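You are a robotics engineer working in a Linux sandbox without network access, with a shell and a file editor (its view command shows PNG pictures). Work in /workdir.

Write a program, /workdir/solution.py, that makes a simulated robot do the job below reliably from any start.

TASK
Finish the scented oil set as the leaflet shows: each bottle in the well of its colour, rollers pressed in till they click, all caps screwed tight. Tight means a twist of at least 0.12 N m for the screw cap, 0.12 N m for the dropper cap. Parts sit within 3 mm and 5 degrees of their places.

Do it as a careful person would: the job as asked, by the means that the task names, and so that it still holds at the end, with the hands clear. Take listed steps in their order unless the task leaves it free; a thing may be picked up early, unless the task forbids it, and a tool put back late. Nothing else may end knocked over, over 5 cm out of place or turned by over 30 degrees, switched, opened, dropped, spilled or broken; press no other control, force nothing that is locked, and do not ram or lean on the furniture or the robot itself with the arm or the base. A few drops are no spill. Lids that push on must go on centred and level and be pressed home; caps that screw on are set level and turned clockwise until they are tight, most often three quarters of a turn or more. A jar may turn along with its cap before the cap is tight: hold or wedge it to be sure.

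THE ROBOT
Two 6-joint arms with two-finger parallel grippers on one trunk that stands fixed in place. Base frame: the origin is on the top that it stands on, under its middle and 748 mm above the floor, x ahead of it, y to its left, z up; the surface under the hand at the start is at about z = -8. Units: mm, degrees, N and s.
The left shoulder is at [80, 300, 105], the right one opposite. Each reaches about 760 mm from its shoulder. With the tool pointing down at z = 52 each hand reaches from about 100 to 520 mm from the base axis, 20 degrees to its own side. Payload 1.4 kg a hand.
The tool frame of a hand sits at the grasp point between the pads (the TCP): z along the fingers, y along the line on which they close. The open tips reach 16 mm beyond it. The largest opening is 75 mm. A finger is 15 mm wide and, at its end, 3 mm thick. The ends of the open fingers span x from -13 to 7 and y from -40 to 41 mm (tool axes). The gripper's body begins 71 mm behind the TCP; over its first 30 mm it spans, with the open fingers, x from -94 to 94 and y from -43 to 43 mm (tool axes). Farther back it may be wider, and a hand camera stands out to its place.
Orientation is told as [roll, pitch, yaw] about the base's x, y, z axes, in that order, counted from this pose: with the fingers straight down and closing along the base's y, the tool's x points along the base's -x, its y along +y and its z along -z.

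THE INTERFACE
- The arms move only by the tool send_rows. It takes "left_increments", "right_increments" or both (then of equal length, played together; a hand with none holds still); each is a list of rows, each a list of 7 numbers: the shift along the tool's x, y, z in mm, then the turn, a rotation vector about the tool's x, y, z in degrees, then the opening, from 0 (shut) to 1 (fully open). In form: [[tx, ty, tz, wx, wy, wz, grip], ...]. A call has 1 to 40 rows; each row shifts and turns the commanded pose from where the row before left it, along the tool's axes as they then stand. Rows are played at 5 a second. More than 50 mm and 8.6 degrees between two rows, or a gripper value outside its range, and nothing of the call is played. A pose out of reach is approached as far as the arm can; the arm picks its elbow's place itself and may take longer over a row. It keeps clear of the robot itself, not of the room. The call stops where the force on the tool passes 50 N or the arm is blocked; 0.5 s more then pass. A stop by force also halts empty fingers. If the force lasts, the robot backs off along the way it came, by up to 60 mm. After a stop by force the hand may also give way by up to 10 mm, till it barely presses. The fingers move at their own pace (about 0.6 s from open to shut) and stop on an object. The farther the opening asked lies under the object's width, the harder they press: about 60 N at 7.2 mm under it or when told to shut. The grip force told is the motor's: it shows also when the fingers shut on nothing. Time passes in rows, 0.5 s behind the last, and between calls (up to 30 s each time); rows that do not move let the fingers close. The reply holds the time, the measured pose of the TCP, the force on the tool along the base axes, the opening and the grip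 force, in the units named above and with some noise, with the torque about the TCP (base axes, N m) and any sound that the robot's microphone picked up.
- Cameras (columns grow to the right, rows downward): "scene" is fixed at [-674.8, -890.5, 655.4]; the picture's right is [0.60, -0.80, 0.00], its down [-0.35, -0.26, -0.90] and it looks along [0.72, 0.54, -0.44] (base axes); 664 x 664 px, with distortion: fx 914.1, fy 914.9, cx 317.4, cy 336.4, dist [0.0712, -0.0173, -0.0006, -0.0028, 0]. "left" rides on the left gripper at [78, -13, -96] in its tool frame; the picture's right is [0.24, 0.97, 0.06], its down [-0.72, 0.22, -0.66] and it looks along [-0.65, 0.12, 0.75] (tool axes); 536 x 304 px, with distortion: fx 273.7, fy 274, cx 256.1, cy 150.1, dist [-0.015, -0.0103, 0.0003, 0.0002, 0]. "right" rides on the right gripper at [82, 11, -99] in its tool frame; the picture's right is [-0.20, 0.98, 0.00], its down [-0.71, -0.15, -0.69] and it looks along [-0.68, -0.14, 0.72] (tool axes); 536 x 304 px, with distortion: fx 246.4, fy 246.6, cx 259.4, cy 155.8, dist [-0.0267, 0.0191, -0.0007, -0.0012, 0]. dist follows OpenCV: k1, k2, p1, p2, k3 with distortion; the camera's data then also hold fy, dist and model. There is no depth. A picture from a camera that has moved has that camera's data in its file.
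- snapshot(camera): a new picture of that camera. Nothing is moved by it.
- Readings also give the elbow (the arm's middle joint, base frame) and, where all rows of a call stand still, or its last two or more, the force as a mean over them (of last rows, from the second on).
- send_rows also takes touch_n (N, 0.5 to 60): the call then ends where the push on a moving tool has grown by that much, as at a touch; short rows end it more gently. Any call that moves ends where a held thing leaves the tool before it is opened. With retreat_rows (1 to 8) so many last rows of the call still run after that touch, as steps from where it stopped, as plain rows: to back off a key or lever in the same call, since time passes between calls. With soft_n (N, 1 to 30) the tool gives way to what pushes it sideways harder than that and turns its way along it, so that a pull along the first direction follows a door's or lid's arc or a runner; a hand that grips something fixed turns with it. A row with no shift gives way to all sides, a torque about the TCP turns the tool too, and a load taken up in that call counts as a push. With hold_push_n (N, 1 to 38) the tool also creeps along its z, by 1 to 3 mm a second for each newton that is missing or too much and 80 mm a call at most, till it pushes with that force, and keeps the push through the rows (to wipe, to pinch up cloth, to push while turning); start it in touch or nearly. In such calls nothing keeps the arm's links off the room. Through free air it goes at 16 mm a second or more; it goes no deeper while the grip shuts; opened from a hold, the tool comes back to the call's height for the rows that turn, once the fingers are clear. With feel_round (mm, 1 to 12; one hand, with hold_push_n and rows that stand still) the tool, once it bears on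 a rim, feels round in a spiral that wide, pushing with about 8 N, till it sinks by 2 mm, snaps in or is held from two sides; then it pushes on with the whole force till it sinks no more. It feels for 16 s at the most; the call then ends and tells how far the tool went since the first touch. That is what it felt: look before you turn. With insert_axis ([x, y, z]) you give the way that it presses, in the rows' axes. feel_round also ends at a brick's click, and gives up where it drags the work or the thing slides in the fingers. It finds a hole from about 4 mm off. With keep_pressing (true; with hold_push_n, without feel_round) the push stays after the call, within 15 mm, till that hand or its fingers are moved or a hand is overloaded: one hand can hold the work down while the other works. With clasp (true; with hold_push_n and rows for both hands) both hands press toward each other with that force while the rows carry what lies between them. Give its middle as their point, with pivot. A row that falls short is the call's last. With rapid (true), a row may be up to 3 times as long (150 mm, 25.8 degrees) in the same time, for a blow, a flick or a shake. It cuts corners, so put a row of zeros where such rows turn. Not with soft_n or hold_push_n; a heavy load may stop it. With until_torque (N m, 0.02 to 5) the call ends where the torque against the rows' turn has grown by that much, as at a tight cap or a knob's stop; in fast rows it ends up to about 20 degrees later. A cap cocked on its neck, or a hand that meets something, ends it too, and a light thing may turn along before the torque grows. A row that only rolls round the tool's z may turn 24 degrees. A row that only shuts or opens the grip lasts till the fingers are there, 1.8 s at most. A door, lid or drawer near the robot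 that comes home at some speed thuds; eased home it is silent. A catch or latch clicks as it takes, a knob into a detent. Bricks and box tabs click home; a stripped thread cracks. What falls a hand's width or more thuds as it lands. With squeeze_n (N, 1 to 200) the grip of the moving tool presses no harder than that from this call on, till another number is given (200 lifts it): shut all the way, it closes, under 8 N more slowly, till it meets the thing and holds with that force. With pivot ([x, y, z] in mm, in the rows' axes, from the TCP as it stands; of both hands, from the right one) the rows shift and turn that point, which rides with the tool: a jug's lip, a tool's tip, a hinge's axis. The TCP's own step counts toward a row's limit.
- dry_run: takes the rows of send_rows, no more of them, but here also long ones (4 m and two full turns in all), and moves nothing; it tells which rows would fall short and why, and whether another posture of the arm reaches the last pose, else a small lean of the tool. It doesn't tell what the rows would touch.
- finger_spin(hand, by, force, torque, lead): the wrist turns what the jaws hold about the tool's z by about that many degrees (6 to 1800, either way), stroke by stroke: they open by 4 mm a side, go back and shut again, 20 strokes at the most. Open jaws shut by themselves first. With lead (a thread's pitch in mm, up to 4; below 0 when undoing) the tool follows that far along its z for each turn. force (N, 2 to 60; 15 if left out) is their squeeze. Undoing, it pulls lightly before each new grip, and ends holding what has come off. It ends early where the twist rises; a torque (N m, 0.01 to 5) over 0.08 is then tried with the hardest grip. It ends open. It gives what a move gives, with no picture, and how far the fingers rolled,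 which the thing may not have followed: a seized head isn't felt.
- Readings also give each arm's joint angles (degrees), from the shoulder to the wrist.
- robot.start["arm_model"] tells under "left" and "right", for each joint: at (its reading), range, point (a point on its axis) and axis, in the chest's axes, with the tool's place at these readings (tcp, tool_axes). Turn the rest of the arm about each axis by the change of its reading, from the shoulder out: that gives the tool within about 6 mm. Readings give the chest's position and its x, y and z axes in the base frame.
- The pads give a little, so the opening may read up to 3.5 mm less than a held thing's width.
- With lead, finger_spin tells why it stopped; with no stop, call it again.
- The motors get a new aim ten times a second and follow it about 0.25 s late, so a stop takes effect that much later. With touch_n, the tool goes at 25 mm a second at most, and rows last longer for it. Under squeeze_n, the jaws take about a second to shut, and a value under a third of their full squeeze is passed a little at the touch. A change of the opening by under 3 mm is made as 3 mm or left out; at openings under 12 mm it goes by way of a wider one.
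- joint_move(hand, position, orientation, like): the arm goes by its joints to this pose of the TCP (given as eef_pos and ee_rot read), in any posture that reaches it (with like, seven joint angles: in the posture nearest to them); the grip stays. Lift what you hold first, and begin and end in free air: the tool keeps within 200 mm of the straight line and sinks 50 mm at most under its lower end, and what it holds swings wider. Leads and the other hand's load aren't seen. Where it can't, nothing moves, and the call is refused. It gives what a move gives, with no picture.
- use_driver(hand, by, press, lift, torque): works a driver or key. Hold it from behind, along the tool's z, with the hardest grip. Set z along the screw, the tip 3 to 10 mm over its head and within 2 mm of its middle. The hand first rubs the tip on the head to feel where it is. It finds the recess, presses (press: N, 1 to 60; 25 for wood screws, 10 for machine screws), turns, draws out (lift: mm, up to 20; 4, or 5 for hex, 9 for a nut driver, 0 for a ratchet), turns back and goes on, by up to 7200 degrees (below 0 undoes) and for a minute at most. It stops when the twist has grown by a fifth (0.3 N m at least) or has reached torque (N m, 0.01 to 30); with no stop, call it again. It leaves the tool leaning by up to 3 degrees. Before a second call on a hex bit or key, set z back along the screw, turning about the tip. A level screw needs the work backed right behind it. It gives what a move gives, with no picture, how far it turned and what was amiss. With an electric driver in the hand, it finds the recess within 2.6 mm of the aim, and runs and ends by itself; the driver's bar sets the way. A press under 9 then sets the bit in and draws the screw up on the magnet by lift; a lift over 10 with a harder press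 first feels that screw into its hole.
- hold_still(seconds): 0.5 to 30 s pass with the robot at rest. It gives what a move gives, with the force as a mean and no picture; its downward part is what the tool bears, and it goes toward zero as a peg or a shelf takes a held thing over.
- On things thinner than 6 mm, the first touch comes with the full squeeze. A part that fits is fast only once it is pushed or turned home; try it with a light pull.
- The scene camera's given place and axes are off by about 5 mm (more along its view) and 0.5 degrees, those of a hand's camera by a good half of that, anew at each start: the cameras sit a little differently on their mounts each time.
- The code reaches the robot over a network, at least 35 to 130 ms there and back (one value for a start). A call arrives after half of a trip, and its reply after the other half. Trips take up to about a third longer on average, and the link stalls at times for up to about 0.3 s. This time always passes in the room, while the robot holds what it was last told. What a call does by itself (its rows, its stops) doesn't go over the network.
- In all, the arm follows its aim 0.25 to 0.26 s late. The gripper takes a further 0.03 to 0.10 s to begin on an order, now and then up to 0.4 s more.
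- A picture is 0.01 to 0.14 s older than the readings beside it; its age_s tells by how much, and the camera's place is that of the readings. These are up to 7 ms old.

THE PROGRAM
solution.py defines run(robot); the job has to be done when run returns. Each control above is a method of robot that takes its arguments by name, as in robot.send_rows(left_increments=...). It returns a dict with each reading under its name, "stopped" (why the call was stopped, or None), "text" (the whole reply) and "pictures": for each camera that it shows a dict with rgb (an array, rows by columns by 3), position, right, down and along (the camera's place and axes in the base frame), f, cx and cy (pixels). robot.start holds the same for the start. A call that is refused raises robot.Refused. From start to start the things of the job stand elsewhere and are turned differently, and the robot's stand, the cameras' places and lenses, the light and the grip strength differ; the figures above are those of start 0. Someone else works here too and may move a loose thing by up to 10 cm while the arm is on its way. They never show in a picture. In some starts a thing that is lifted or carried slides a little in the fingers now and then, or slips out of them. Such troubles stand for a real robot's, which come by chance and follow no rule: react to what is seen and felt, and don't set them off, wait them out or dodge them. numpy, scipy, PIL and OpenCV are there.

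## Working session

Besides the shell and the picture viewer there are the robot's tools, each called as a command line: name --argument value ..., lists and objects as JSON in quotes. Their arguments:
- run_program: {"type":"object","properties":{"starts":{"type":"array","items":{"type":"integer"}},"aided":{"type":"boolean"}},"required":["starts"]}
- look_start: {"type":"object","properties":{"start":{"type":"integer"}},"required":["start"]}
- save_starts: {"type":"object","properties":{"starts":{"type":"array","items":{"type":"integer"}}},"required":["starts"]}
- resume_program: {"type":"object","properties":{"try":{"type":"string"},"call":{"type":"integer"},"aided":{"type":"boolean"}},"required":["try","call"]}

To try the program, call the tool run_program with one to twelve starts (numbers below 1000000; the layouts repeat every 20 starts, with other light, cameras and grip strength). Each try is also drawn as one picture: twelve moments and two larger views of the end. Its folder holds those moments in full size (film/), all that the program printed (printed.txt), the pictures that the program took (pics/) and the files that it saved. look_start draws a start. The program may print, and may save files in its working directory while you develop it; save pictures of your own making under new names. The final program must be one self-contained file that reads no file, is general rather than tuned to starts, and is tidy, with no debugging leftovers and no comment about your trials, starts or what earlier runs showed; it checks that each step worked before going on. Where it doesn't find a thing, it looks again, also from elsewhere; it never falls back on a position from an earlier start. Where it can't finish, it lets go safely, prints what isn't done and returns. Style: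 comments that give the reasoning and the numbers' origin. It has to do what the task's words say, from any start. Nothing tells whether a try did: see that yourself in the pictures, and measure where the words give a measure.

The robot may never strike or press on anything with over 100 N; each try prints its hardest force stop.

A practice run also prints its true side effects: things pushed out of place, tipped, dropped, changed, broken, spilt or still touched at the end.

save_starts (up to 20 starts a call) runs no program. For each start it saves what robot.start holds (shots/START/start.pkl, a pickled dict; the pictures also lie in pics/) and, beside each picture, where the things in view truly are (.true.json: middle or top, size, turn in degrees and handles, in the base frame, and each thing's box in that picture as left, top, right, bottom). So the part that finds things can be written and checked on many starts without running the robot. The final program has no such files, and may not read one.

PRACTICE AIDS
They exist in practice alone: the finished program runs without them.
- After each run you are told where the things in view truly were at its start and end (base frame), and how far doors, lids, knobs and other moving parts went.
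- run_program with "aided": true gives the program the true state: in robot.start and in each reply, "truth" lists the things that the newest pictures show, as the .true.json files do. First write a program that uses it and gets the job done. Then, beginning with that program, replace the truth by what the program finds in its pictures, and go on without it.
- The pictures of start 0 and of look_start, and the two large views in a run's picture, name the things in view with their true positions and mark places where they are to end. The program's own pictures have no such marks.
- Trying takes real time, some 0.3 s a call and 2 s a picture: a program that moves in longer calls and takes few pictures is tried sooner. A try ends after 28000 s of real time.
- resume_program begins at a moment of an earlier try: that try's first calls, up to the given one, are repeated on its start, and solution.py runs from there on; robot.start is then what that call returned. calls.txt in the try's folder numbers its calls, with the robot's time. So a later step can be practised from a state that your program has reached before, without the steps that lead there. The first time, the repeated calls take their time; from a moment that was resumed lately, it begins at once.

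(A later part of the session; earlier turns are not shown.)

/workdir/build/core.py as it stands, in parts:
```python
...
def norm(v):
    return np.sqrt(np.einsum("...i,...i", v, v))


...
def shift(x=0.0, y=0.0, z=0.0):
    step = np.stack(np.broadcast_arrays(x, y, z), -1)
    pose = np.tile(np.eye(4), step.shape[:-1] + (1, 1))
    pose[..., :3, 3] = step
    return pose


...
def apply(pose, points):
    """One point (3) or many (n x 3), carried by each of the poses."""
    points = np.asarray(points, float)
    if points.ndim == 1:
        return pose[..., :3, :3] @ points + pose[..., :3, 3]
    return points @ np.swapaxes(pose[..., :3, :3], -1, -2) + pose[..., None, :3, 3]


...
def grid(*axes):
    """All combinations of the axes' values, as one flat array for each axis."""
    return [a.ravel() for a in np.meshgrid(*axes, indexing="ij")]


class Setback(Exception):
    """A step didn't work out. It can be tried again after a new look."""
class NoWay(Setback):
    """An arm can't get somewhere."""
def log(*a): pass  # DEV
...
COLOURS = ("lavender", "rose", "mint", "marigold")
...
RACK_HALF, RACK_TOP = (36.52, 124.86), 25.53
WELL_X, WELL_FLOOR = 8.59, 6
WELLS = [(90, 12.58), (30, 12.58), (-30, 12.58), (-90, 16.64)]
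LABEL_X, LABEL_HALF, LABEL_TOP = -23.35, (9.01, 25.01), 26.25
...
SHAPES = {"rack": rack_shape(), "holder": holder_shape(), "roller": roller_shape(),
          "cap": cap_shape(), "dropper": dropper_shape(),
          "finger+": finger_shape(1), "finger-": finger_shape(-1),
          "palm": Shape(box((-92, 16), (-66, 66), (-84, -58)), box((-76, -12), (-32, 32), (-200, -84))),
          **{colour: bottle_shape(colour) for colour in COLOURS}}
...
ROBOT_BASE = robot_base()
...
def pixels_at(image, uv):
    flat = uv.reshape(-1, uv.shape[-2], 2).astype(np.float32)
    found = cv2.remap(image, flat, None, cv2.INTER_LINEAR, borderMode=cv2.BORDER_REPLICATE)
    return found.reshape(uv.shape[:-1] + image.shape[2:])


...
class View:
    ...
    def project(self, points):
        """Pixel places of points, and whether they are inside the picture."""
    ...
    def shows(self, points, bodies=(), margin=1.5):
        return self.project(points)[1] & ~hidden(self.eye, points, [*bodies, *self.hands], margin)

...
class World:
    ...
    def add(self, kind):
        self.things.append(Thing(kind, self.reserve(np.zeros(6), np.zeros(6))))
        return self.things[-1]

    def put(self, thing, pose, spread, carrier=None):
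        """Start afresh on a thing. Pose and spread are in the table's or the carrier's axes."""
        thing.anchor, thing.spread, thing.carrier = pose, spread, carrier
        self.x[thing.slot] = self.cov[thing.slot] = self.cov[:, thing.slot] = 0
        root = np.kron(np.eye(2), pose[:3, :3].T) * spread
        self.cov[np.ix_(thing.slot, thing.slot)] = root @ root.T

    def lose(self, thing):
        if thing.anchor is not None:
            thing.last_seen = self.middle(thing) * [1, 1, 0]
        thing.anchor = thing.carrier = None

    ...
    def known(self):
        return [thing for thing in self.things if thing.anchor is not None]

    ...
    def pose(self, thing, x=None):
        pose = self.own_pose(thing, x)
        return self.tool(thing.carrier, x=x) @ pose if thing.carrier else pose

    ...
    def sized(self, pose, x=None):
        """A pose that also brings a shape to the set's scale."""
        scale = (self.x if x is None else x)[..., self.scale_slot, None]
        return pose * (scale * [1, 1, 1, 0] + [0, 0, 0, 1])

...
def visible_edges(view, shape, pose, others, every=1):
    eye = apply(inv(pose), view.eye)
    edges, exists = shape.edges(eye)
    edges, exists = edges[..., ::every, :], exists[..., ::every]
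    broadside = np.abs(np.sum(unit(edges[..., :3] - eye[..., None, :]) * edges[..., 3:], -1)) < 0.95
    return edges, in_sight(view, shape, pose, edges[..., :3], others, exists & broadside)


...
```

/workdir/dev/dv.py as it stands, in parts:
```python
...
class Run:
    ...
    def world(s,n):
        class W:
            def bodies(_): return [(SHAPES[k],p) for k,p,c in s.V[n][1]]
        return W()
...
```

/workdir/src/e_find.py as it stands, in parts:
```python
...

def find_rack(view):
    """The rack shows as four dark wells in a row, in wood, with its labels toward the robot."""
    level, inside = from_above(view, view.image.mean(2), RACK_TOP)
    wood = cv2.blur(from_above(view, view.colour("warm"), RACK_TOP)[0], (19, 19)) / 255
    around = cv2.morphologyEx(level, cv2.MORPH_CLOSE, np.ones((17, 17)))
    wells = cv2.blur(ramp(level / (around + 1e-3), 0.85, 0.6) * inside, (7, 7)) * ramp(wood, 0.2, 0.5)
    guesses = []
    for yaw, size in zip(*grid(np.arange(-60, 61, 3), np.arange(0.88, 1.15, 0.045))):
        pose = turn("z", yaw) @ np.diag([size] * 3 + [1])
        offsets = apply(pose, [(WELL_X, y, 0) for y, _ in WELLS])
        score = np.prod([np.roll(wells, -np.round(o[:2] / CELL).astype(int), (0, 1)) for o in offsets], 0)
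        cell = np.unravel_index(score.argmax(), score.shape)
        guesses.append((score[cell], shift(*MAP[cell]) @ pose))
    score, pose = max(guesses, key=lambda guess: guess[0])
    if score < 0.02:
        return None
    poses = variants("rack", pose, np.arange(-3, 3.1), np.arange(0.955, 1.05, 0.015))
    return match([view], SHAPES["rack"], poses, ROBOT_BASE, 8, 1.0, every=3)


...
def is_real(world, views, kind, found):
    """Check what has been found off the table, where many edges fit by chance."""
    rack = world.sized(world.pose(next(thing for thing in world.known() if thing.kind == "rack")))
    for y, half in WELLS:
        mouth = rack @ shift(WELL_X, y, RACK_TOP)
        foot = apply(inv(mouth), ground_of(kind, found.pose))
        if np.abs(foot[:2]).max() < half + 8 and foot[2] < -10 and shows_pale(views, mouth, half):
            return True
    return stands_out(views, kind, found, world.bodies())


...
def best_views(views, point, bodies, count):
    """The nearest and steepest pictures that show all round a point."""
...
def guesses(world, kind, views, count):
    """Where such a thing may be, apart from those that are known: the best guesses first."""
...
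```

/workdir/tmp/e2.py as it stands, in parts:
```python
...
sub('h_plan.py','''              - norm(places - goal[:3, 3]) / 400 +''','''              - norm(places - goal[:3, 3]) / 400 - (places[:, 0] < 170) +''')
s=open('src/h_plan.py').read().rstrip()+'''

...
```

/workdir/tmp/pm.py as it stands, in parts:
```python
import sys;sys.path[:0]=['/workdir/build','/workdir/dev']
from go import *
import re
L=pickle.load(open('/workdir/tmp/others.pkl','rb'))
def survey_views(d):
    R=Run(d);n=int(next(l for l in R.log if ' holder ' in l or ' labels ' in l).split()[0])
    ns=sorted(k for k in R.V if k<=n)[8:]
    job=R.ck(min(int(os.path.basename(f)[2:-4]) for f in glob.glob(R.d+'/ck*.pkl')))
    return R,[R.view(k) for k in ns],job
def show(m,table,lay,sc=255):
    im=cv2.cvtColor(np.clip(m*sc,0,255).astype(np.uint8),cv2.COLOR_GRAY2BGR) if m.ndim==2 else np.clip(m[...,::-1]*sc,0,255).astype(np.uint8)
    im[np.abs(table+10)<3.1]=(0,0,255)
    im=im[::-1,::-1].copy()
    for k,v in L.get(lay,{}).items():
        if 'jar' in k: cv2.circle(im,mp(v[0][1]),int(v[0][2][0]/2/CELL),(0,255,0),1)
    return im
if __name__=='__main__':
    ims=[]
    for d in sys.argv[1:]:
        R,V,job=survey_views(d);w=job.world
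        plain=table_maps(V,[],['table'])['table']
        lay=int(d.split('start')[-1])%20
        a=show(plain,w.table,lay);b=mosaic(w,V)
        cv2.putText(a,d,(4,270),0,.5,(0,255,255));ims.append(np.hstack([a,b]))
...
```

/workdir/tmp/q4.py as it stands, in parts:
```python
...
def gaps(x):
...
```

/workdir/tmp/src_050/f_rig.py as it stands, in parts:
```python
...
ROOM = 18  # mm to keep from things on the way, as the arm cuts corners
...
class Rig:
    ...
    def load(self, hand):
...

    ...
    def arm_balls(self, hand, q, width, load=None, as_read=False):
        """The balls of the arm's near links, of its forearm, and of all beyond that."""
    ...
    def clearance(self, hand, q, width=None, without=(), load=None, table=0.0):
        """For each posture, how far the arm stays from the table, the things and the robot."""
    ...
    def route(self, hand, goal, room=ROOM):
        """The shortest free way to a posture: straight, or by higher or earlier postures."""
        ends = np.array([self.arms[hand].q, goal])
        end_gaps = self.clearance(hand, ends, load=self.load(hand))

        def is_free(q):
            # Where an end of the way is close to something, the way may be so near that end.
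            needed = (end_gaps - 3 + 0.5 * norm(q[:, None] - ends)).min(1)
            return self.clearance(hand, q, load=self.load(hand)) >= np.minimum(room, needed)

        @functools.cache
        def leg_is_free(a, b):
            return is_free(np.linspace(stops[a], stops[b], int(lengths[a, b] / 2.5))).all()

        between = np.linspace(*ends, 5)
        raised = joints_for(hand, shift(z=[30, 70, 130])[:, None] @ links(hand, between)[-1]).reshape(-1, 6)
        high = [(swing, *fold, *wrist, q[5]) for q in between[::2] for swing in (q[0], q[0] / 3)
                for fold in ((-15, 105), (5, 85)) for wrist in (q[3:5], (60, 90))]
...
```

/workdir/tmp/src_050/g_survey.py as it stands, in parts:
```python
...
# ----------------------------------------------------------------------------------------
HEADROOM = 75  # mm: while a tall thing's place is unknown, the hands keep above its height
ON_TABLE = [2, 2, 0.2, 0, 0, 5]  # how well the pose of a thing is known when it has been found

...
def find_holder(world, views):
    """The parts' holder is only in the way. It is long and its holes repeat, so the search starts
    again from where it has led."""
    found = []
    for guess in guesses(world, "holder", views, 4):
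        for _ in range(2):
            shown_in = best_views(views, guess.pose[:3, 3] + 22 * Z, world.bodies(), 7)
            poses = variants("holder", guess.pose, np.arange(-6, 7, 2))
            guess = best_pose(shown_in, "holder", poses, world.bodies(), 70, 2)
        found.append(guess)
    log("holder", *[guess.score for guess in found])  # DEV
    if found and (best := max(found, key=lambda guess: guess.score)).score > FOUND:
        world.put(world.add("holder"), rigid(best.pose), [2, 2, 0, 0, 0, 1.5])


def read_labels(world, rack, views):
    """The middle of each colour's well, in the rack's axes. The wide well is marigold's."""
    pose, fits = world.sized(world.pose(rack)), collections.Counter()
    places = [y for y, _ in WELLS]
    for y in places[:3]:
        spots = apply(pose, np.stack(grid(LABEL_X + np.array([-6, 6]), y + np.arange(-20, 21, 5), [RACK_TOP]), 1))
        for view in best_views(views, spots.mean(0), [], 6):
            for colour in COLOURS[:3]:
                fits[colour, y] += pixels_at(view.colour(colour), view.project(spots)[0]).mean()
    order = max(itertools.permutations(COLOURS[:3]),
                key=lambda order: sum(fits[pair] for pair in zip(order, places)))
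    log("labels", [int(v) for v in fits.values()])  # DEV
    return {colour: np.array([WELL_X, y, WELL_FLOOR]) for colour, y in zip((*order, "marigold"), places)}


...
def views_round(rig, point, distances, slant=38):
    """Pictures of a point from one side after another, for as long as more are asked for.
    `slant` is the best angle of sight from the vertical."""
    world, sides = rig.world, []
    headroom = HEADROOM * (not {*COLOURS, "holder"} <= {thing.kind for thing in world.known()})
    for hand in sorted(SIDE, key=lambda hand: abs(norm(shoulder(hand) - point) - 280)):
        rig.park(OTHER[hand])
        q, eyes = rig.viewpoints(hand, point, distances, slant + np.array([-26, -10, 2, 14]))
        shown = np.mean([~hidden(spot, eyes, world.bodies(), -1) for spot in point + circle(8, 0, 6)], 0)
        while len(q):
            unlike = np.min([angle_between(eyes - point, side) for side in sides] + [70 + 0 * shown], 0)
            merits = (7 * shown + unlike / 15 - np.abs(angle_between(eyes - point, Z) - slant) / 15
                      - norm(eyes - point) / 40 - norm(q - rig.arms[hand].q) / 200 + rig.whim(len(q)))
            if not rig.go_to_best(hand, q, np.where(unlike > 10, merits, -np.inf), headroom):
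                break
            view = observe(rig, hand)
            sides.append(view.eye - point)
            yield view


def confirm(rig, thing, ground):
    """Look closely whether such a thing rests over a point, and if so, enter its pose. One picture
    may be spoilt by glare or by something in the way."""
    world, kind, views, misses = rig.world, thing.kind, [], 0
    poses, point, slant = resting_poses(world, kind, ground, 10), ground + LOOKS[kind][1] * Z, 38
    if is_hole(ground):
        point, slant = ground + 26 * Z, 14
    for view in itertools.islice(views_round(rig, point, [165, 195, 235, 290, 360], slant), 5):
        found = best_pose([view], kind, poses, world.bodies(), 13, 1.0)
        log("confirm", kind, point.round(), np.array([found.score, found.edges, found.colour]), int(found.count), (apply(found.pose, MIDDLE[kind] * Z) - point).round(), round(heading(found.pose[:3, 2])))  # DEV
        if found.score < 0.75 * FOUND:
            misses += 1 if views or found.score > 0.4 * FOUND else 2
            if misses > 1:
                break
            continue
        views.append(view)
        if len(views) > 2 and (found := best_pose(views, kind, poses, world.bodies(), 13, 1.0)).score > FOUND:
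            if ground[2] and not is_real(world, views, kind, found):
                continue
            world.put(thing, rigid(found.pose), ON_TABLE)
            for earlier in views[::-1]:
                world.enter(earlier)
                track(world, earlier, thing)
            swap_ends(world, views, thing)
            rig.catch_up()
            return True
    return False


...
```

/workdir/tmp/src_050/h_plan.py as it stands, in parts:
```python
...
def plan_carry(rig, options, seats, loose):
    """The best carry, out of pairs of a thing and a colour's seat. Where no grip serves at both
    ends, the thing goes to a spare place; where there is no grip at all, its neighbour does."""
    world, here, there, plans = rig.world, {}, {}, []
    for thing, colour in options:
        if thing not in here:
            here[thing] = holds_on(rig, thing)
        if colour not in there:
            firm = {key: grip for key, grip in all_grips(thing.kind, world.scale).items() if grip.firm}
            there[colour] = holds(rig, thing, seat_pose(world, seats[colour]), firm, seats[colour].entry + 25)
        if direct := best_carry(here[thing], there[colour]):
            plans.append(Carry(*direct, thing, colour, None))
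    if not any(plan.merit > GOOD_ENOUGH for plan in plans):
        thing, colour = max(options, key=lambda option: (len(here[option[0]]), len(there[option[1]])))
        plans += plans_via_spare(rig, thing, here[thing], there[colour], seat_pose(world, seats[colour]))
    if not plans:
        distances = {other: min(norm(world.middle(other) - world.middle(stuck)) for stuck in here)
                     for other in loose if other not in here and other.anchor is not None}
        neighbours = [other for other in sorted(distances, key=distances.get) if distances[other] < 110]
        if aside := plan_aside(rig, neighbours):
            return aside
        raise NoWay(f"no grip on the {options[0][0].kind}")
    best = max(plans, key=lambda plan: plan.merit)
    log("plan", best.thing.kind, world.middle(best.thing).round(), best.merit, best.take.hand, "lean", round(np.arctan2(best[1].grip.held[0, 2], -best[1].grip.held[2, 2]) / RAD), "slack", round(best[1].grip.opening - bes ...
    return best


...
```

View /workdir/tmp/a.png

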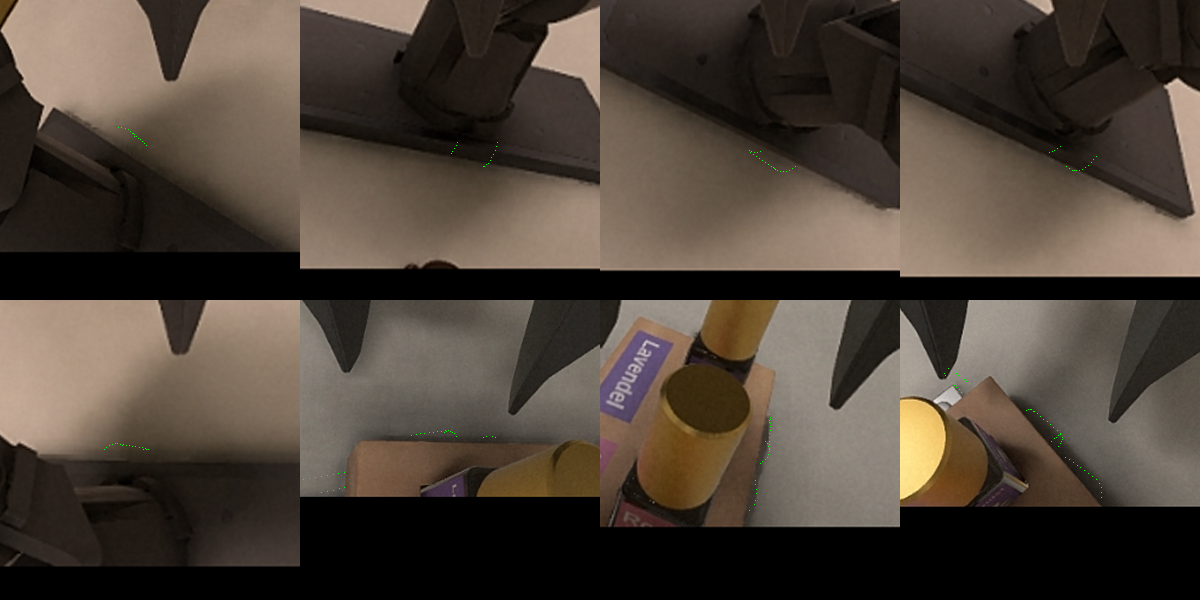

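```bash
cd /workdir && python3 - <<'E'
def sub(p,a,b):
    s=open(p).read();assert s.count(a)==1,(p,a,s.count(a));open(p,'w').write(s.replace(a,b))
# phantoms
sub('src/g_survey.py',"            if ground[2] and not is_real(world, views, kind, found):\n",
    "            if (ground[2] or kind != \"roller\") and not is_real(world, views, kind, found):\n")
sub('src/e_find.py','    """Check what has been found off the table, where many edges fit by chance."""\n',
    '    """Check a find, as edges also fit by chance. It doesn\'t serve for a roller on the white table."""\n')
# look again after no grip
sub('src/h_plan.py',"""            return aside
        raise NoWay(""","""            return aside
        for thing in here:  # to be looked for anew: it may have been moved since, or been mistaken
            world.lose(thing)
        raise NoWay(""")
# room over the table
sub('src/f_rig.py',"""        ends = np.array([self.arms[hand].q, goal])
        end_gaps = self.clearance(hand, ends, load=self.load(hand))

        def is_free(q):
            # Where an end of the way is close to something, the way may be so near that end.
            needed = (end_gaps - 3 + 0.5 * norm(q[:, None] - ends)).min(1)
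            return self.clearance(hand, q, load=self.load(hand)) >= np.minimum(room, needed)
""","""        def gaps(q):  # twice the room over the table, where a small part may lie unnoticed
            far = self.arm_balls(hand, q, self.arms[hand].width)[2]
            return np.minimum(self.clearance(hand, q, load=self.load(hand)), (far[..., 2] - far[..., 3]).min(-1) / 2)

        ends = np.array([self.arms[hand].q, goal])
        end_gaps = gaps(ends)

        def is_free(q):
            # Where an end of the way is close to something, the way may be so near that end.
            needed = (end_gaps - 3 + 0.5 * norm(q[:, None] - ends)).min(1)
            return gaps(q) >= np.minimum(room, needed)
""")
sub('src/g_survey.py',"HEADROOM = 75  # mm: while a tall thing's place is unknown, the hands keep above its height\n",
    "HEADROOM = 75  # mm: while a tall thing's place is unknown, the hands keep above its height\n"
    "LOW_HEADROOMS = {\"roller\": 10, \"cap\": 20, \"dropper\": 20}  # with ROOM, about 10 mm over these as they lie\n")
sub('src/g_survey.py',"""    headroom = HEADROOM * (not {*COLOURS, "holder"} <= {thing.kind for thing in world.known()})
""","""    headroom = max([0] + [LOW_HEADROOMS.get(thing.kind, HEADROOM) for thing in world.things if thing.anchor is None])
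""")
sub('src/g_survey.py',"""    found = []
    for guess in guesses(world, "holder", views, 4):""","""    holder, found = world.add("holder"), []
    for guess in guesses(world, "holder", views, 4):""")
sub('src/g_survey.py','world.put(world.add("holder"), rigid','world.put(holder, rigid')
# rack
sub('src/e_find.py','''def find_rack(view):
''','''def label_fits(view, rack, y):
    """How well the place of a label fits each small bottle's colour: 0 to 1, and 0.25 if it's unseen."""
    spots = apply(rack, np.stack(grid(LABEL_X + np.array([-6, 6]), y + np.arange(-20, 21, 5), [RACK_TOP]), 1))
    uv, shown = view.project(spots)[0], view.shows(spots)
    return np.array([np.where(shown, pixels_at(view.colour(name), uv) / 255, 0.25).mean() for name in COLOURS[:3]])


def labels_agree(view, rack):
    """The wells repeat, so the rack's edges also fit one well farther along. But then the three
    coloured labels begin too early or end too late."""
    before, first, last, after = (label_fits(view, rack, y).max() for y in (150, 90, -30, -90))
    log("  agree", np.array([before, first, last, after]))  # DEV
    return first > after and last > before


def find_rack(view):
''')
sub('src/g_survey.py','''    pose, fits = world.sized(world.pose(rack)), collections.Counter()
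    places = [y for y, _ in WELLS]
    for y in places[:3]:
        spots = apply(pose, np.stack(grid(LABEL_X + np.array([-6, 6]), y + np.arange(-20, 21, 5), [RACK_TOP]), 1))
        for view in best_views(views, spots.mean(0), [], 6):
            for colour in COLOURS[:3]:
                fits[colour, y] += pixels_at(view.colour(colour), view.project(spots)[0]).mean()
    order = max(itertools.permutations(COLOURS[:3]),
                key=lambda order: sum(fits[pair] for pair in zip(order, places)))
    log("labels", [int(v) for v in fits.values()])  # DEV
    return {colour: np.array([WELL_X, y, WELL_FLOOR]) for colour, y in zip((*order, "marigold"), places)}
''','''    pose, places = world.sized(world.pose(rack)), [y for y, _ in WELLS]
    fits = np.zeros((3, 3))
    for row, y in zip(fits, places):
        for view in best_views(views, apply(pose, [LABEL_X, y, RACK_TOP]), [], 6):
            row += label_fits(view, pose, y) / 6
    order = max(itertools.permutations(range(3)), key=lambda order: fits[range(3), order].sum())
    log("labels", fits.ravel())  # DEV
    if fits[range(3), order].min() < 0.05:  # a label scores 0.4 or more, and wood next to nothing
        raise Setback("the wells' labels can't be read")
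    return {COLOURS[k]: np.array([WELL_X, y, WELL_FLOOR]) for k, y in zip((*order, 3), places)}
''')
E
./build.sh; grep -h " labels " runs/03[3-9]*/log.txt runs/04[47]*/log.txt | python3 -c "
import sys,numpy as np
A=np.array([eval(l.split('labels')[1]) for l in sys.stdin])/6/255;print(len(A),A.min(0).round(2),A.max(0).round(2))"
cat > tmp/la.py <<'E'
import sys;sys.path[:0]=['/workdir/tmp']
from pm import *
LOG=[];core.log=lambda *a:LOG.append(a)
ds=sorted(d for r in('037','038','039','044','047') for d in glob.glob(f'/workdir/runs/{r}_start*'))
C=collections.Counter()
for d in ds[int(sys.argv[1])::2]:
    R,V,job=survey_views(d);w=job.world;pose=w.sized(w.pose(job.rack));bad=[]
    for v in V:
        for k in(0,-60,60):
            p=pose@shift(y=k);n=visible_edges(v,SHAPES['rack'],p,v.hands+ROBOT_BASE,3)[1].sum()
            if n>40:
                ok=labels_agree(v,p);C[k,ok]+=1
                if ok!=(k==0): bad.append((k,int(n),LOG[-1][1].round(2).tolist()))
    if bad: print(d[-12:],len(bad),bad[:3])
print(C)
E
(python3 tmp/la.py 0 & python3 tmp/la.py 1; wait) 2>&1 | tail -40 | cut -c1-200
```

```text
66 [0.71 0.   0.   0.   0.19 0.   0.   0.   0.58] [1.   0.11 0.   0.11 0.99 0.06 0.   0.   1.  ]
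/037_start49 1 [(0, 46, [0.25, 0.25, 0.8799999952316284, 0.25])]
/038_start72 8 [(0, 82, [0.25, 0.25, 0.0, 0.0]), (0, 111, [0.0, 0.0, 0.0, 0.0]), (0, 110, [0.0, 0.0, 0.0, 0.0])]
/039_start74 3 [(0, 60, [0.25, 0.25, 0.9200000166893005, 0.25]), (0, 53, [0.25, 0.25, 0.949999988079071, 0.25]), (0, 50, [0.25, 0.25, 0.949999988079071, 0.25])]
044_start222 1 [(0, 47, [0.25, 0.25, 0.25, 0.1899999976158142])]
047_start258 2 [(0, 49, [0.25, 0.25, 0.9700000286102295, 0.25]), (0, 53, [0.25, 0.25, 0.9700000286102295, 0.25])]
Counter({(-60, np.False_): 585, (0, np.True_): 562, (60, np.False_): 558, (0, np.False_): 14, (60, np.True_): 1})
/037_start40 1 [(0, 53, [0.25, 0.25, 0.9700000286102295, 0.25])]
/037_start43 1 [(0, 42, [0.25, 0.25, 0.8199999928474426, 0.25])]
/037_start52 1 [(0, 51, [0.25, 0.25, 0.9900000095367432, 0.25])]
044_start232 3 [(0, 53, [0.25, 0.25, 0.9900000095367432, 0.25]), (0, 56, [0.25, 0.25, 0.9100000262260437, 0.25]), (0, 56, [0.25, 0.25, 0.9900000095367432, 0.25])]
047_start254 1 [(-60, 57, [0.25, 0.25, 0.27000001072883606, 0.10000000149011612])]
Counter({(0, np.True_): 597, (-60, np.False_): 589, (60, np.False_): 588, (0, np.False_): 6, (-60, np.True_): 1})
```

```bash
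cd /workdir && ls && wc -l src/*.py && cat build.sh && cat dev/final && cat dev/use
```

```text
build
build.sh
cache
dev
pics
runs
shots
solution.py
src
start0
tmp
   113 src/a_head.py
   219 src/b_arm.py
   250 src/c_shapes.py
   490 src/d_world.py
   354 src/e_find.py
   287 src/f_rig.py
   270 src/g_survey.py
   222 src/h_plan.py
   353 src/i_skill.py
   118 src/j_fasten.py
   269 src/k_job.py
  2945 total
#!/bin/sh
cd /workdir; cat src/*.py > build/core.py
#!/usr/bin/env python3
"""Builds the self-contained solution.py (or the given path)."""
import glob,re,sys
parts=[]
for f in sorted(glob.glob('/workdir/src/*.py')):
    s=open(f).read().replace("        if self.rack is None:  # DEV\n    ","")
    parts.append('\n'.join(l for l in s.split('\n') if not l.endswith('# DEV')).strip('\n'))
s='\n\n\n'.join(parts)+'\n';assert not re.search(r'DEV|(?<![.\w])log\(|checkpoint|\.surprise',s)
compile(s,'s','exec');open((sys.argv+['/workdir/solution.py'])[1],'w').write(s);print(len(s.split('\n')),'lines, longest',max(map(len,s.split('\n'))))
#!/bin/sh
# use [CK [UNTIL]]
cd /workdir; ./build.sh; cp tmp/s_full.py solution.py
[ -n "$1" ] && sed -i "s|^CK=None|CK='$1.pkl'|" solution.py
[ -n "$2" ] && sed -i "s|^UNTIL=None|UNTIL='$2'|" solution.py
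exit 0
```

```bash
cd /workdir && cat src/e_find.py
```

```text
# ----------------------------------------------------------------------------------------
# Finding things whose place isn't known yet.
# ----------------------------------------------------------------------------------------
CELL = 3.0  # mm, of the map of the table that the arms can reach
MAP = np.stack(np.meshgrid(np.arange(-90, 750, CELL), np.arange(-810, 810, CELL), [0.0],
                           indexing="ij"), -1)[:, :, 0]
# How things show on the map: their colour, its height over the table and its width.
LOOKS = {"table": ("white", 0, 0), "holder": ("warm", 16, 45), "roller": ("white", 8, 15),
         "cap": ("warm", 12, 21), "dropper": ("black", 12, 21), **{name: (name, 30, 24) for name in COLOURS}}

# How far a resting thing's axis is from upright. A roller may tip onto its ball, a dropper onto its bulb.
TILTS = {"roller": (90, 134, 0), "cap": (90, 0, 180), "dropper": (90, 97), **dict.fromkeys(COLOURS, (90, 0))}


def on_map(values, points):
    cells = np.round((points - MAP[0, 0])[..., :2] / CELL).astype(int)
    return values[tuple(np.moveaxis(np.clip(cells, 0, np.subtract(values.shape, 1)), -1, 0))]


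def from_above(view, image, height):
    """A picture laid flat on the map, as if all that it shows were at this height."""
    uv, inside = view.project(MAP + height * Z)
    return pixels_at(image, uv).astype(np.float32), inside


def peaks(score, count, apart):
    """The places of the map's best scores."""
    size = 2 * int(apart / CELL) + 1
    rows, columns = np.nonzero((score == cv2.dilate(score, np.ones((size, size)))) & (score > 0))
    order = np.argsort(-score[rows, columns])[:count]
    return [(score[cell], MAP[cell]) for cell in zip(rows[order], columns[order])]


def rigid(pose):
    return pose / np.append(norm(pose[:3, :3].T), 1)


def variants(kind, pose, yaws, sizes=(1.0,)):
    """A pose turned about the vertical through the thing's middle, and resized."""
    here = shift(*apply(pose, MIDDLE[kind] * Z))
    return np.concatenate([here @ turn("z", yaws) @ inv(here) @ pose @ np.diag([size] * 3 + [1])
                           for size in sizes])


def label_fits(view, rack, y):
    """How well the place of a label fits each small bottle's colour: 0 to 1, and 0.25 if it's unseen."""
    spots = apply(rack, np.stack(grid(LABEL_X + np.array([-6, 6]), y + np.arange(-20, 21, 5), [RACK_TOP]), 1))
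    uv, shown = view.project(spots)[0], view.shows(spots)
    return np.array([np.where(shown, pixels_at(view.colour(name), uv) / 255, 0.25).mean() for name in COLOURS[:3]])


def labels_agree(view, rack):
    """The wells repeat, so the rack's edges also fit one well farther along. But then the three
    coloured labels begin too early or end too late."""
    before, first, last, after = (label_fits(view, rack, y).max() for y in (150, 90, -30, -90))
    log("  agree", np.array([before, first, last, after]))  # DEV
    return first > after and last > before


def find_rack(view):
    """The rack shows as four dark wells in a row, in wood, with its labels toward the robot."""
    level, inside = from_above(view, view.image.mean(2), RACK_TOP)
    wood = cv2.blur(from_above(view, view.colour("warm"), RACK_TOP)[0], (19, 19)) / 255
    around = cv2.morphologyEx(level, cv2.MORPH_CLOSE, np.ones((17, 17)))
    wells = cv2.blur(ramp(level / (around + 1e-3), 0.85, 0.6) * inside, (7, 7)) * ramp(wood, 0.2, 0.5)
    guesses = []
    for yaw, size in zip(*grid(np.arange(-60, 61, 3), np.arange(0.88, 1.15, 0.045))):
        pose = turn("z", yaw) @ np.diag([size] * 3 + [1])
        offsets = apply(pose, [(WELL_X, y, 0) for y, _ in WELLS])
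        score = np.prod([np.roll(wells, -np.round(o[:2] / CELL).astype(int), (0, 1)) for o in offsets], 0)
        cell = np.unravel_index(score.argmax(), score.shape)
        guesses.append((score[cell], shift(*MAP[cell]) @ pose))
    score, pose = max(guesses, key=lambda guess: guess[0])
    if score < 0.02:
        return None
    poses = variants("rack", pose, np.arange(-3, 3.1), np.arange(0.955, 1.05, 0.015))
    return match([view], SHAPES["rack"], poses, ROBOT_BASE, 8, 1.0, every=3)


def surface_points(views):
    """Points in space, from features that two pictures share."""
    sift, features, points = cv2.SIFT_create(500, contrastThreshold=0.02), [], []
    for view in views:
        keys, looks = sift.detectAndCompute(cv2.cvtColor(view.rgb, cv2.COLOR_RGB2GRAY), None)
        if len(keys) > 1:
            rays = view.rays(np.array([key.pt for key in keys]))
            free = ~hidden(view.eye, view.eye + 900 * rays, view.hands, 6)
            features.append((view.eye, rays[free], unit(looks[free])))
    for (a, rays_a, looks_a), (b, rays_b, looks_b) in itertools.combinations(features, 2):
        i, j = np.nonzero(looks_a @ looks_b.T > 0.93)
        normal = np.cross(rays_a[i], rays_b[j]) + 1e-9
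        depth = np.sum(np.cross(b - a, rays_b[j]) * normal, 1) / norm(normal) ** 2
        meet = (np.abs(unit(normal) @ (b - a)) < 2.5) & (norm(normal) > 0.15) & (depth > 150) & (depth < 800)
        points.append(a + (depth[:, None] * rays_a[i])[meet])
    points = np.vstack(points)
    points = points[(points[:, 0] > 150) & (points[:, 2] > 35) & (points[:, 2] < 330)]
    return points[KDTree(points).query_ball_point(points, 12, return_length=True) > 3]


def find_leaflet(views):
    """The leaflet is a board that leans away from the robot: the plane with the most features.
    Returns the bodies to keep off: the board with all under it, or none."""
    points, boards = surface_points(views), []
    for yaw, lean in zip(*grid(np.arange(-60, 61, 1.5), np.arange(15, 50, 1.5))):
        axes = turn("z", yaw) @ turn("y", lean)
        counts, levels = np.histogram(points @ axes[:3, 0], np.arange(100, 800, 3.0))
        counts = np.convolve(counts, [1, 2, 1], "same")
        boards.append((counts.max(), axes @ shift(levels[counts.argmax()] + 1.5)))
    count, pose = max(boards, key=lambda board: board[0])
    if count < 60:
        return []
    local = apply(inv(pose), points)
    along = np.sort(local[np.abs(local[:, 0]) < 5, 1])
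    along = max(np.split(along, 1 + np.nonzero(np.diff(along) > 70)[0]), key=len)
    sides = np.percentile(along, [0.5, 99.5]) + [-40, 40]  # its margins are blank
    foot = -pose[2, 3] / pose[2, 2]
    face = apply(pose, np.stack(grid([-4], sides, [foot, foot + 360]), 1))
    return [(Shape(Solid(np.vstack([face, face * [1, 1, 0]]))), np.eye(4))]


def table_maps(views, bodies, kinds):
    """How much each place looks like each kind of thing, on average over the pictures that
    show it with none of the bodies in the way. The steeper a picture sees it, the more it counts."""
    sums = np.zeros((len(kinds), *MAP.shape[:2], 2), np.float32)
    for view in views:
        columns, rows = (np.arange(1.5, size, 4) for size in view.size)
        rays = view.rays(np.stack(grid(rows, columns)[::-1], 1))
        ends = view.eye + rays * view.pose[2, 3] / np.maximum(-rays[:, 2:], 0.1)
        free = ~hidden(view.eye, ends, bodies, 1.5 + view.eye[2] / 150) & ~hidden(view.eye, ends, view.hands, 4)
        free = cv2.resize(free.reshape(len(rows), -1).astype(np.float32), view.size) > 0.95
        steep = unit(view.eye - MAP)[..., 2:] ** 4
        places = {height: view.project(MAP + height * Z) for height in {LOOKS[kind][1] for kind in kinds}}
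        for total, kind in zip(sums, kinds):
            uv, inside = places[LOOKS[kind][1]]
            both = np.dstack([telltale(kind, view) * free, free]).astype(np.float32)
            total += steep * inside[..., None] * pixels_at(both, uv)
    return dict(zip(kinds, sums[..., 0] / (sums[..., 1] + 0.05)))


def telltale(kind, view):
    fit = view.colour(LOOKS[kind][0]) / 255
    if kind == "table":
        return ndimage.binary_erosion((fit > 0.5) & (view.busy < 0.02), iterations=2, border_value=1)
    if kind == "roller":  # a crest of brightness, some mm wide, that falls off to every side
        size = 2.7 * view.focal[0] / view.eye[2]
        level = cv2.GaussianBlur(np.log(view.image.min(2) + 0.1), (0, 0), size)
        xx, yy, xy = (cv2.Sobel(level, -1, *order, scale=size ** 2 / 4) for order in ((2, 0), (0, 2), (1, 1)))
        bulge = -(xx + yy) / 2 - np.hypot((xx - yy) / 2, xy)
        return fit * ramp(bulge - 0.4 * size * np.hypot(*np.gradient(level)), 0.004, 0.03)
    return fit


def free_table(plain, rack, bodies):
    """Each place's distance from the end of the table's free part: from jars, wall and floor,
    which are wide patches that don't look plain and aren't explained by known bodies."""
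    bare = ndimage.median_filter(plain, 11) > 0.45  # small spots of a jar look plain, too
    for shape, pose in bodies:
        bare |= shape.solids[0].gap(apply(inv(pose), MAP + Z)) < 25
    local = apply(inv(rack), MAP)
    bare |= (np.abs(local[..., 0]) < 140) & (np.abs(local[..., 1] + 110) < 290)  # round rack and holder
    for hand in SIDE:
        bare |= norm((MAP - shoulder(hand))[..., :2]) < 125  # the arm can't see its own foot
    inside = ndimage.distance_transform_edt(ndimage.distance_transform_edt(~bare, CELL) < 42, CELL) > 49
    pieces = ndimage.label(inside)[0]
    inside = pieces == on_map(pieces, rack[:3, 3])
    return ndimage.distance_transform_edt(inside, CELL) - ndimage.distance_transform_edt(~inside, CELL) - 10


def set_down(kind, axes, yaws):
    """Poses with these axes, turned by the yaws, that touch the table with their middle over the origin."""
    pose = shift(*-axes[:3, 3]) @ axes @ shift(z=-MIDDLE[kind])
    return turn("z", yaws) @ shift(z=-apply(pose, SHAPES[kind].bounds.corners)[:, 2].min()) @ pose


def ground_of(kind, pose):
    """The point of the ground over which a thing rests."""
    lowest = apply(pose, SHAPES[kind].bounds.corners)[:, 2].min()
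    return np.append(apply(pose, MIDDLE[kind] * Z)[:2], lowest.round(1))


def resting_poses(world, kind, ground, step):
    """The ways in which a thing can rest over a point of the ground. In a hole it may lean anyhow."""
    step /= {"holder": 4, "dropper": 3}.get(kind, 1)  # a long thing's ends swing far with a small turn
    if kind == "holder":
        return world.sized(shift(*ground)) @ turn("z", np.arange(-60, 61, step))
    poses = []
    for tilt in np.linspace(0, 180, 9) if is_hole(ground) else TILTS[kind]:
        period = 360 if tilt % 180 else 90 if kind in COLOURS else 1
        poses.append(set_down(kind, turn("y", tilt), np.arange(0, period, step)))
    return world.sized(shift(*ground)) @ np.concatenate(poses)


def is_hole(ground):
    """The floors of wells and holes are the only ground between the table and 15 mm."""
    return 0 < ground[2] < 10


def perches(world, kind):
    """Ground off the table: the holes and the tops of rack and holder, and the arms' foot plates."""
    holes = {"dropper": [(0, TOWER_HOLE, TOWER_TOP - PIPETTE_LENGTH)],
             "roller": [(0, y, BAR_TOP - PLUG_LENGTH) for y in BAR_HOLES]}
    top = zip(*grid([-24, 0, 24], np.arange(-112, 114, 25), [RACK_TOP]))
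    own = {"rack": [(WELL_X, y, WELL_FLOOR) for y, _ in WELLS] + list(top),
           "holder": holes.get(kind, []) + [(0, y, BAR_TOP) for y in range(-42, 90, 25)]}
    plates = [apply(pose, np.stack(grid([-28, 0, 28], [-94, -66, 66, 94], [15]), 1)) for _, pose in ROBOT_BASE[1:]]
    return np.vstack(plates + [apply(world.sized(world.pose(thing)), own[thing.kind])
                               for thing in world.known() if thing.kind in own])


def shows_pale(views, mouth, half):
    """Whether something pale lies in a well. The brightest tenth of an empty well has at most 0.7
    of the brightness of the wood round it; with a roller in it, 1.2."""
    across, votes = np.arange(2.5 - half, half - 2.4), []
    patches = apply(mouth, np.stack(grid(across, across, [0]), 1)), apply(mouth, circle(1.42 * half + 2, 0))
    for view in sorted(views, key=lambda view: -unit(view.eye - mouth[:3, 3])[2])[:6]:
        inside, wood = (pixels_at(view.image, view.project(patch)[0])[view.shows(patch)] for patch in patches)
        if len(inside) > 0.7 * len(patches[0]) and len(wood) > 6:
            votes.append(np.percentile((inside / np.median(wood, 0)).max(1), 90))
    log("  pale", np.array(votes))  # DEV
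    return np.sum(np.greater(votes, 0.85)) > len(votes) / 3


def stands_out(views, kind, found, bodies):
    """Print and edges can pass for a thing. But a true one differs from the ground that it hides,
    which other pictures show. A phantom does by a fifth, or by a half if it fits poorly."""
    shape, pose, ratios = SHAPES[kind], found.pose, [np.ones(10)]
    points = apply(pose, np.vstack(list(shape.spots.values())) * [0.6, 0.6, 1])
    for view in views:
        table = view.eye + (points - view.eye) * view.eye[2] / (view.eye[2] - points[:, 2:])
        passages = [solid.passage(apply(inv(place), view.eye), apply(inv(place), table), 0)
                    for body, place in bodies for solid in body.solids]
        nearest = np.max([leaves.min(1) * (enters < leaves.min(1)) for enters, leaves in passages], 0)
        ground, own = table + nearest[:, None] * (view.eye - table), pixels_at(view.image, view.project(points)[0])
        seen = view.shows(points, bodies, 0)
        for other in views:
            both = seen & other.shows(ground, [(shape, pose)]) & other.shows(ground, bodies, -0.5)
            ratio = (own + 0.08) / (pixels_at(other.image, other.project(ground)[0]) + 0.08)
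            ratios.append(np.maximum(ratio, 1 / ratio).max(1)[both])
    log("  stands", found.score, np.median(np.concatenate(ratios)), len(np.concatenate(ratios)))  # DEV
    return found.score * (np.median(np.concatenate(ratios)) - 1) > 0.12


def is_real(world, views, kind, found):
    """Check a find, as edges also fit by chance. It doesn't serve for a roller on the white table."""
    rack = world.sized(world.pose(next(thing for thing in world.known() if thing.kind == "rack")))
    for y, half in WELLS:
        mouth = rack @ shift(WELL_X, y, RACK_TOP)
        foot = apply(inv(mouth), ground_of(kind, found.pose))
        if np.abs(foot[:2]).max() < half + 8 and foot[2] < -10 and shows_pale(views, mouth, half):
            return True
    return stands_out(views, kind, found, world.bodies())


def shaded_roller(eye, points, pose):
    """How bright a roller looks from the eye through each point, on a darker table and on a
    brighter one. Light comes from above, the steel ball and the ledge round the plug are darker,
    and the roller keeps light off the table."""
    ground = eye + (points - eye) * eye[2] / (eye[2] - points[..., 2:])
    level, nearest = np.array([0.8, 0.98])[:, None, None], np.zeros(points.shape[:-1])
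    for radius, z in ((8.3, 5), (5, -4.5)):
        centre = apply(pose, z * Z)
        level = level * (1 - 0.6 * np.minimum(radius ** 2 * centre[2] / norm(ground - centre) ** 3, 1))
    for solid, (paleness, ledge) in zip(SHAPES["roller"].solids, ((1, 0), (1, 0.15), (0.8, 0))):
        enters, leaves = solid.passage(apply(inv(pose), eye), apply(inv(pose), ground), 0)
        faces = (paleness - ledge * (solid.planes[:, 2] < -0.9)) * (0.58 + 0.4 * solid.planes[:, :3] @ pose[2, :3])
        front = leaves.min(-1) > np.maximum(enters, nearest)
        level[:, front], nearest[front] = faces[leaves.argmin(-1)[front]], leaves.min(-1)[front]
    return level


def match_shading(views, poses, bodies, reach, cell):
    """A roller is white on white, and its edges can be too faint to search by. So its shading
    is correlated with the pictures, which are laid flat at its height for that."""
    def detail(level, valid):
        both = np.dstack([np.log(level + 0.1) * valid, valid + 1e-6]).astype(np.float32)
        fine, coarse = (cv2.GaussianBlur(both, (0, 0), blur) for blur in (1.15, 5 / cell))
        return 0.2 * np.tanh(5 * (fine[..., 0] / fine[..., 1] - coarse[..., 0] / coarse[..., 1])) * valid

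    def sums(patch, weights):
        return cv2.matchTemplate(patch.astype(np.float32), weights.astype(np.float32), cv2.TM_CCORR)

    centre, border = apply(poses[0], MIDDLE["roller"] * Z), round(reach / cell)
    half = round(21 / cell) + border
    plane = centre + cell * np.moveaxis(np.mgrid[-half:half + 1, -half:half + 1, :1], 0, -1)[:, :, 0]
    inner, middles = (plane[cut:-cut, cut:-cut] for cut in (border, half - border))
    scores = np.zeros((len(poses), 2, *middles.shape[:2]))
    for view in views:
        uv, free = view.project(plane)
        free[free] = ~hidden(view.eye, (plane + 7 * unit(plane - view.eye))[free], bodies + view.hands, 2.5)
        patch = detail(pixels_at(view.image, uv).min(2), free)
        window = ramp(norm(np.cross(inner - centre, unit(view.eye - centre))), 20, 14)
        energy = sums(patch ** 2 + 0.01 ** 2, window)  # with a floor for the grain
        for both, pose in zip(scores, poses):
            for score, level in zip(both, shaded_roller(view.eye, inner, pose)):
                expected = detail(level, np.ones_like(window))
                own_energy = sums(0.85 + 0.15 * free, window * expected ** 2)
                score += sums(patch, window * expected) / np.sqrt(energy * own_energy) / len(views)
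    scores *= room_at(middles, bodies) > 4
    best = np.unravel_index(scores.argmax(), scores.shape)
    return Match(max(scores[best], 0) ** 2, shift(*middles[best[2:]] - centre) @ poses[best[0]], 0, 0, 0)


def best_pose(views, kind, poses, bodies, reach, step, close=True):
    """Search by shifting the poses over the table, first coarsely and then finely."""
    if kind != "roller" or ground_of(kind, poses[0])[2] > 2:
        rough = match(views, SHAPES[kind], poses, bodies, reach, step, every=3)
        return match(views, SHAPES[kind], variants(kind, rough.pose, np.arange(-8, 9, 2)), bodies, 3, 0.6)
    rough = match_shading(views, poses, bodies, reach, 0.75 * step)
    if not close:
        return rough
    fine = match(views, SHAPES[kind], variants(kind, rough.pose, np.arange(-9, 10, 3)), bodies, 3, 0.6)
    both = 1.45 * np.sqrt(rough.score * fine.score)  # scaled to score as other things do
    return (fine if fine.score > SEEN else rough)._replace(score=both)


def best_views(views, point, bodies, count):
    """The nearest and steepest pictures that show all round a point."""
    around = point + circle(11, 0, 4)

    def worth(view):
        return view.shows(around, bodies).mean() ** 2 * view.pose[2, 3] / norm(view.eye - point) ** 3

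    ranked = sorted(zip(map(worth, views), range(len(views))), reverse=True)
    return [views[k] for value, k in ranked[:count] if value > 0]


def guesses(world, kind, views, count):
    """Where such a thing may be, apart from those that are known: the best guesses first."""
    bodies, (_, height, width) = world.bodies(), LOOKS[kind]
    likely = table_maps(views, bodies, [kind])[kind]
    spot, around = (cv2.GaussianBlur(likely, (0, 0), share * width / CELL) for share in (0.3, 0.9))
    # Right by the free table's end no hand has room; but a tall thing smears the map.
    vacant = (room_at(MAP + height * Z, bodies) > 3) & (world.table > 25 - 2.3 * height)
    vacant &= np.min([norm(MAP - shoulder(hand)) for hand in SIDE], 0) < 680
    (reach, step), found = (75, 3) if kind == "holder" else (0.45 * height + 4.5, 1.7), []
    for strength, seed in peaks((spot - around - 0.005) * vacant, count, width):
        poses = resting_poses(world, kind, seed, 30 if kind == "roller" else 12)
        shown_in = best_views(views, seed + (height + 6) * Z, bodies, 4)
        guess = best_pose(shown_in, kind, poses, bodies, reach, step, close=False)
        found.append((guess.score * strength ** 0.35, guess))
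    return [guess for _, guess in sorted(found, key=lambda pair: -pair[0]) if guess.score > 0.15]


def guesses_off_table(world, kind, views):
    """The same for the few places off the table, where colour alone doesn't tell."""
    bodies, found = world.bodies(), []
    for ground in perches(world, kind):
        shown_in = best_views(views, ground + max(LOOKS[kind][1] + 6, 32 - ground[2]) * Z, bodies, 8)
        guess = best_pose(shown_in[:3], kind, resting_poses(world, kind, ground, 18), bodies, 14, 1.75)
        if guess.score > 0.7 * SEEN and is_real(world, shown_in, kind, guess):
            found.append(guess)
    return sorted(found, key=lambda guess: -guess.score)
```

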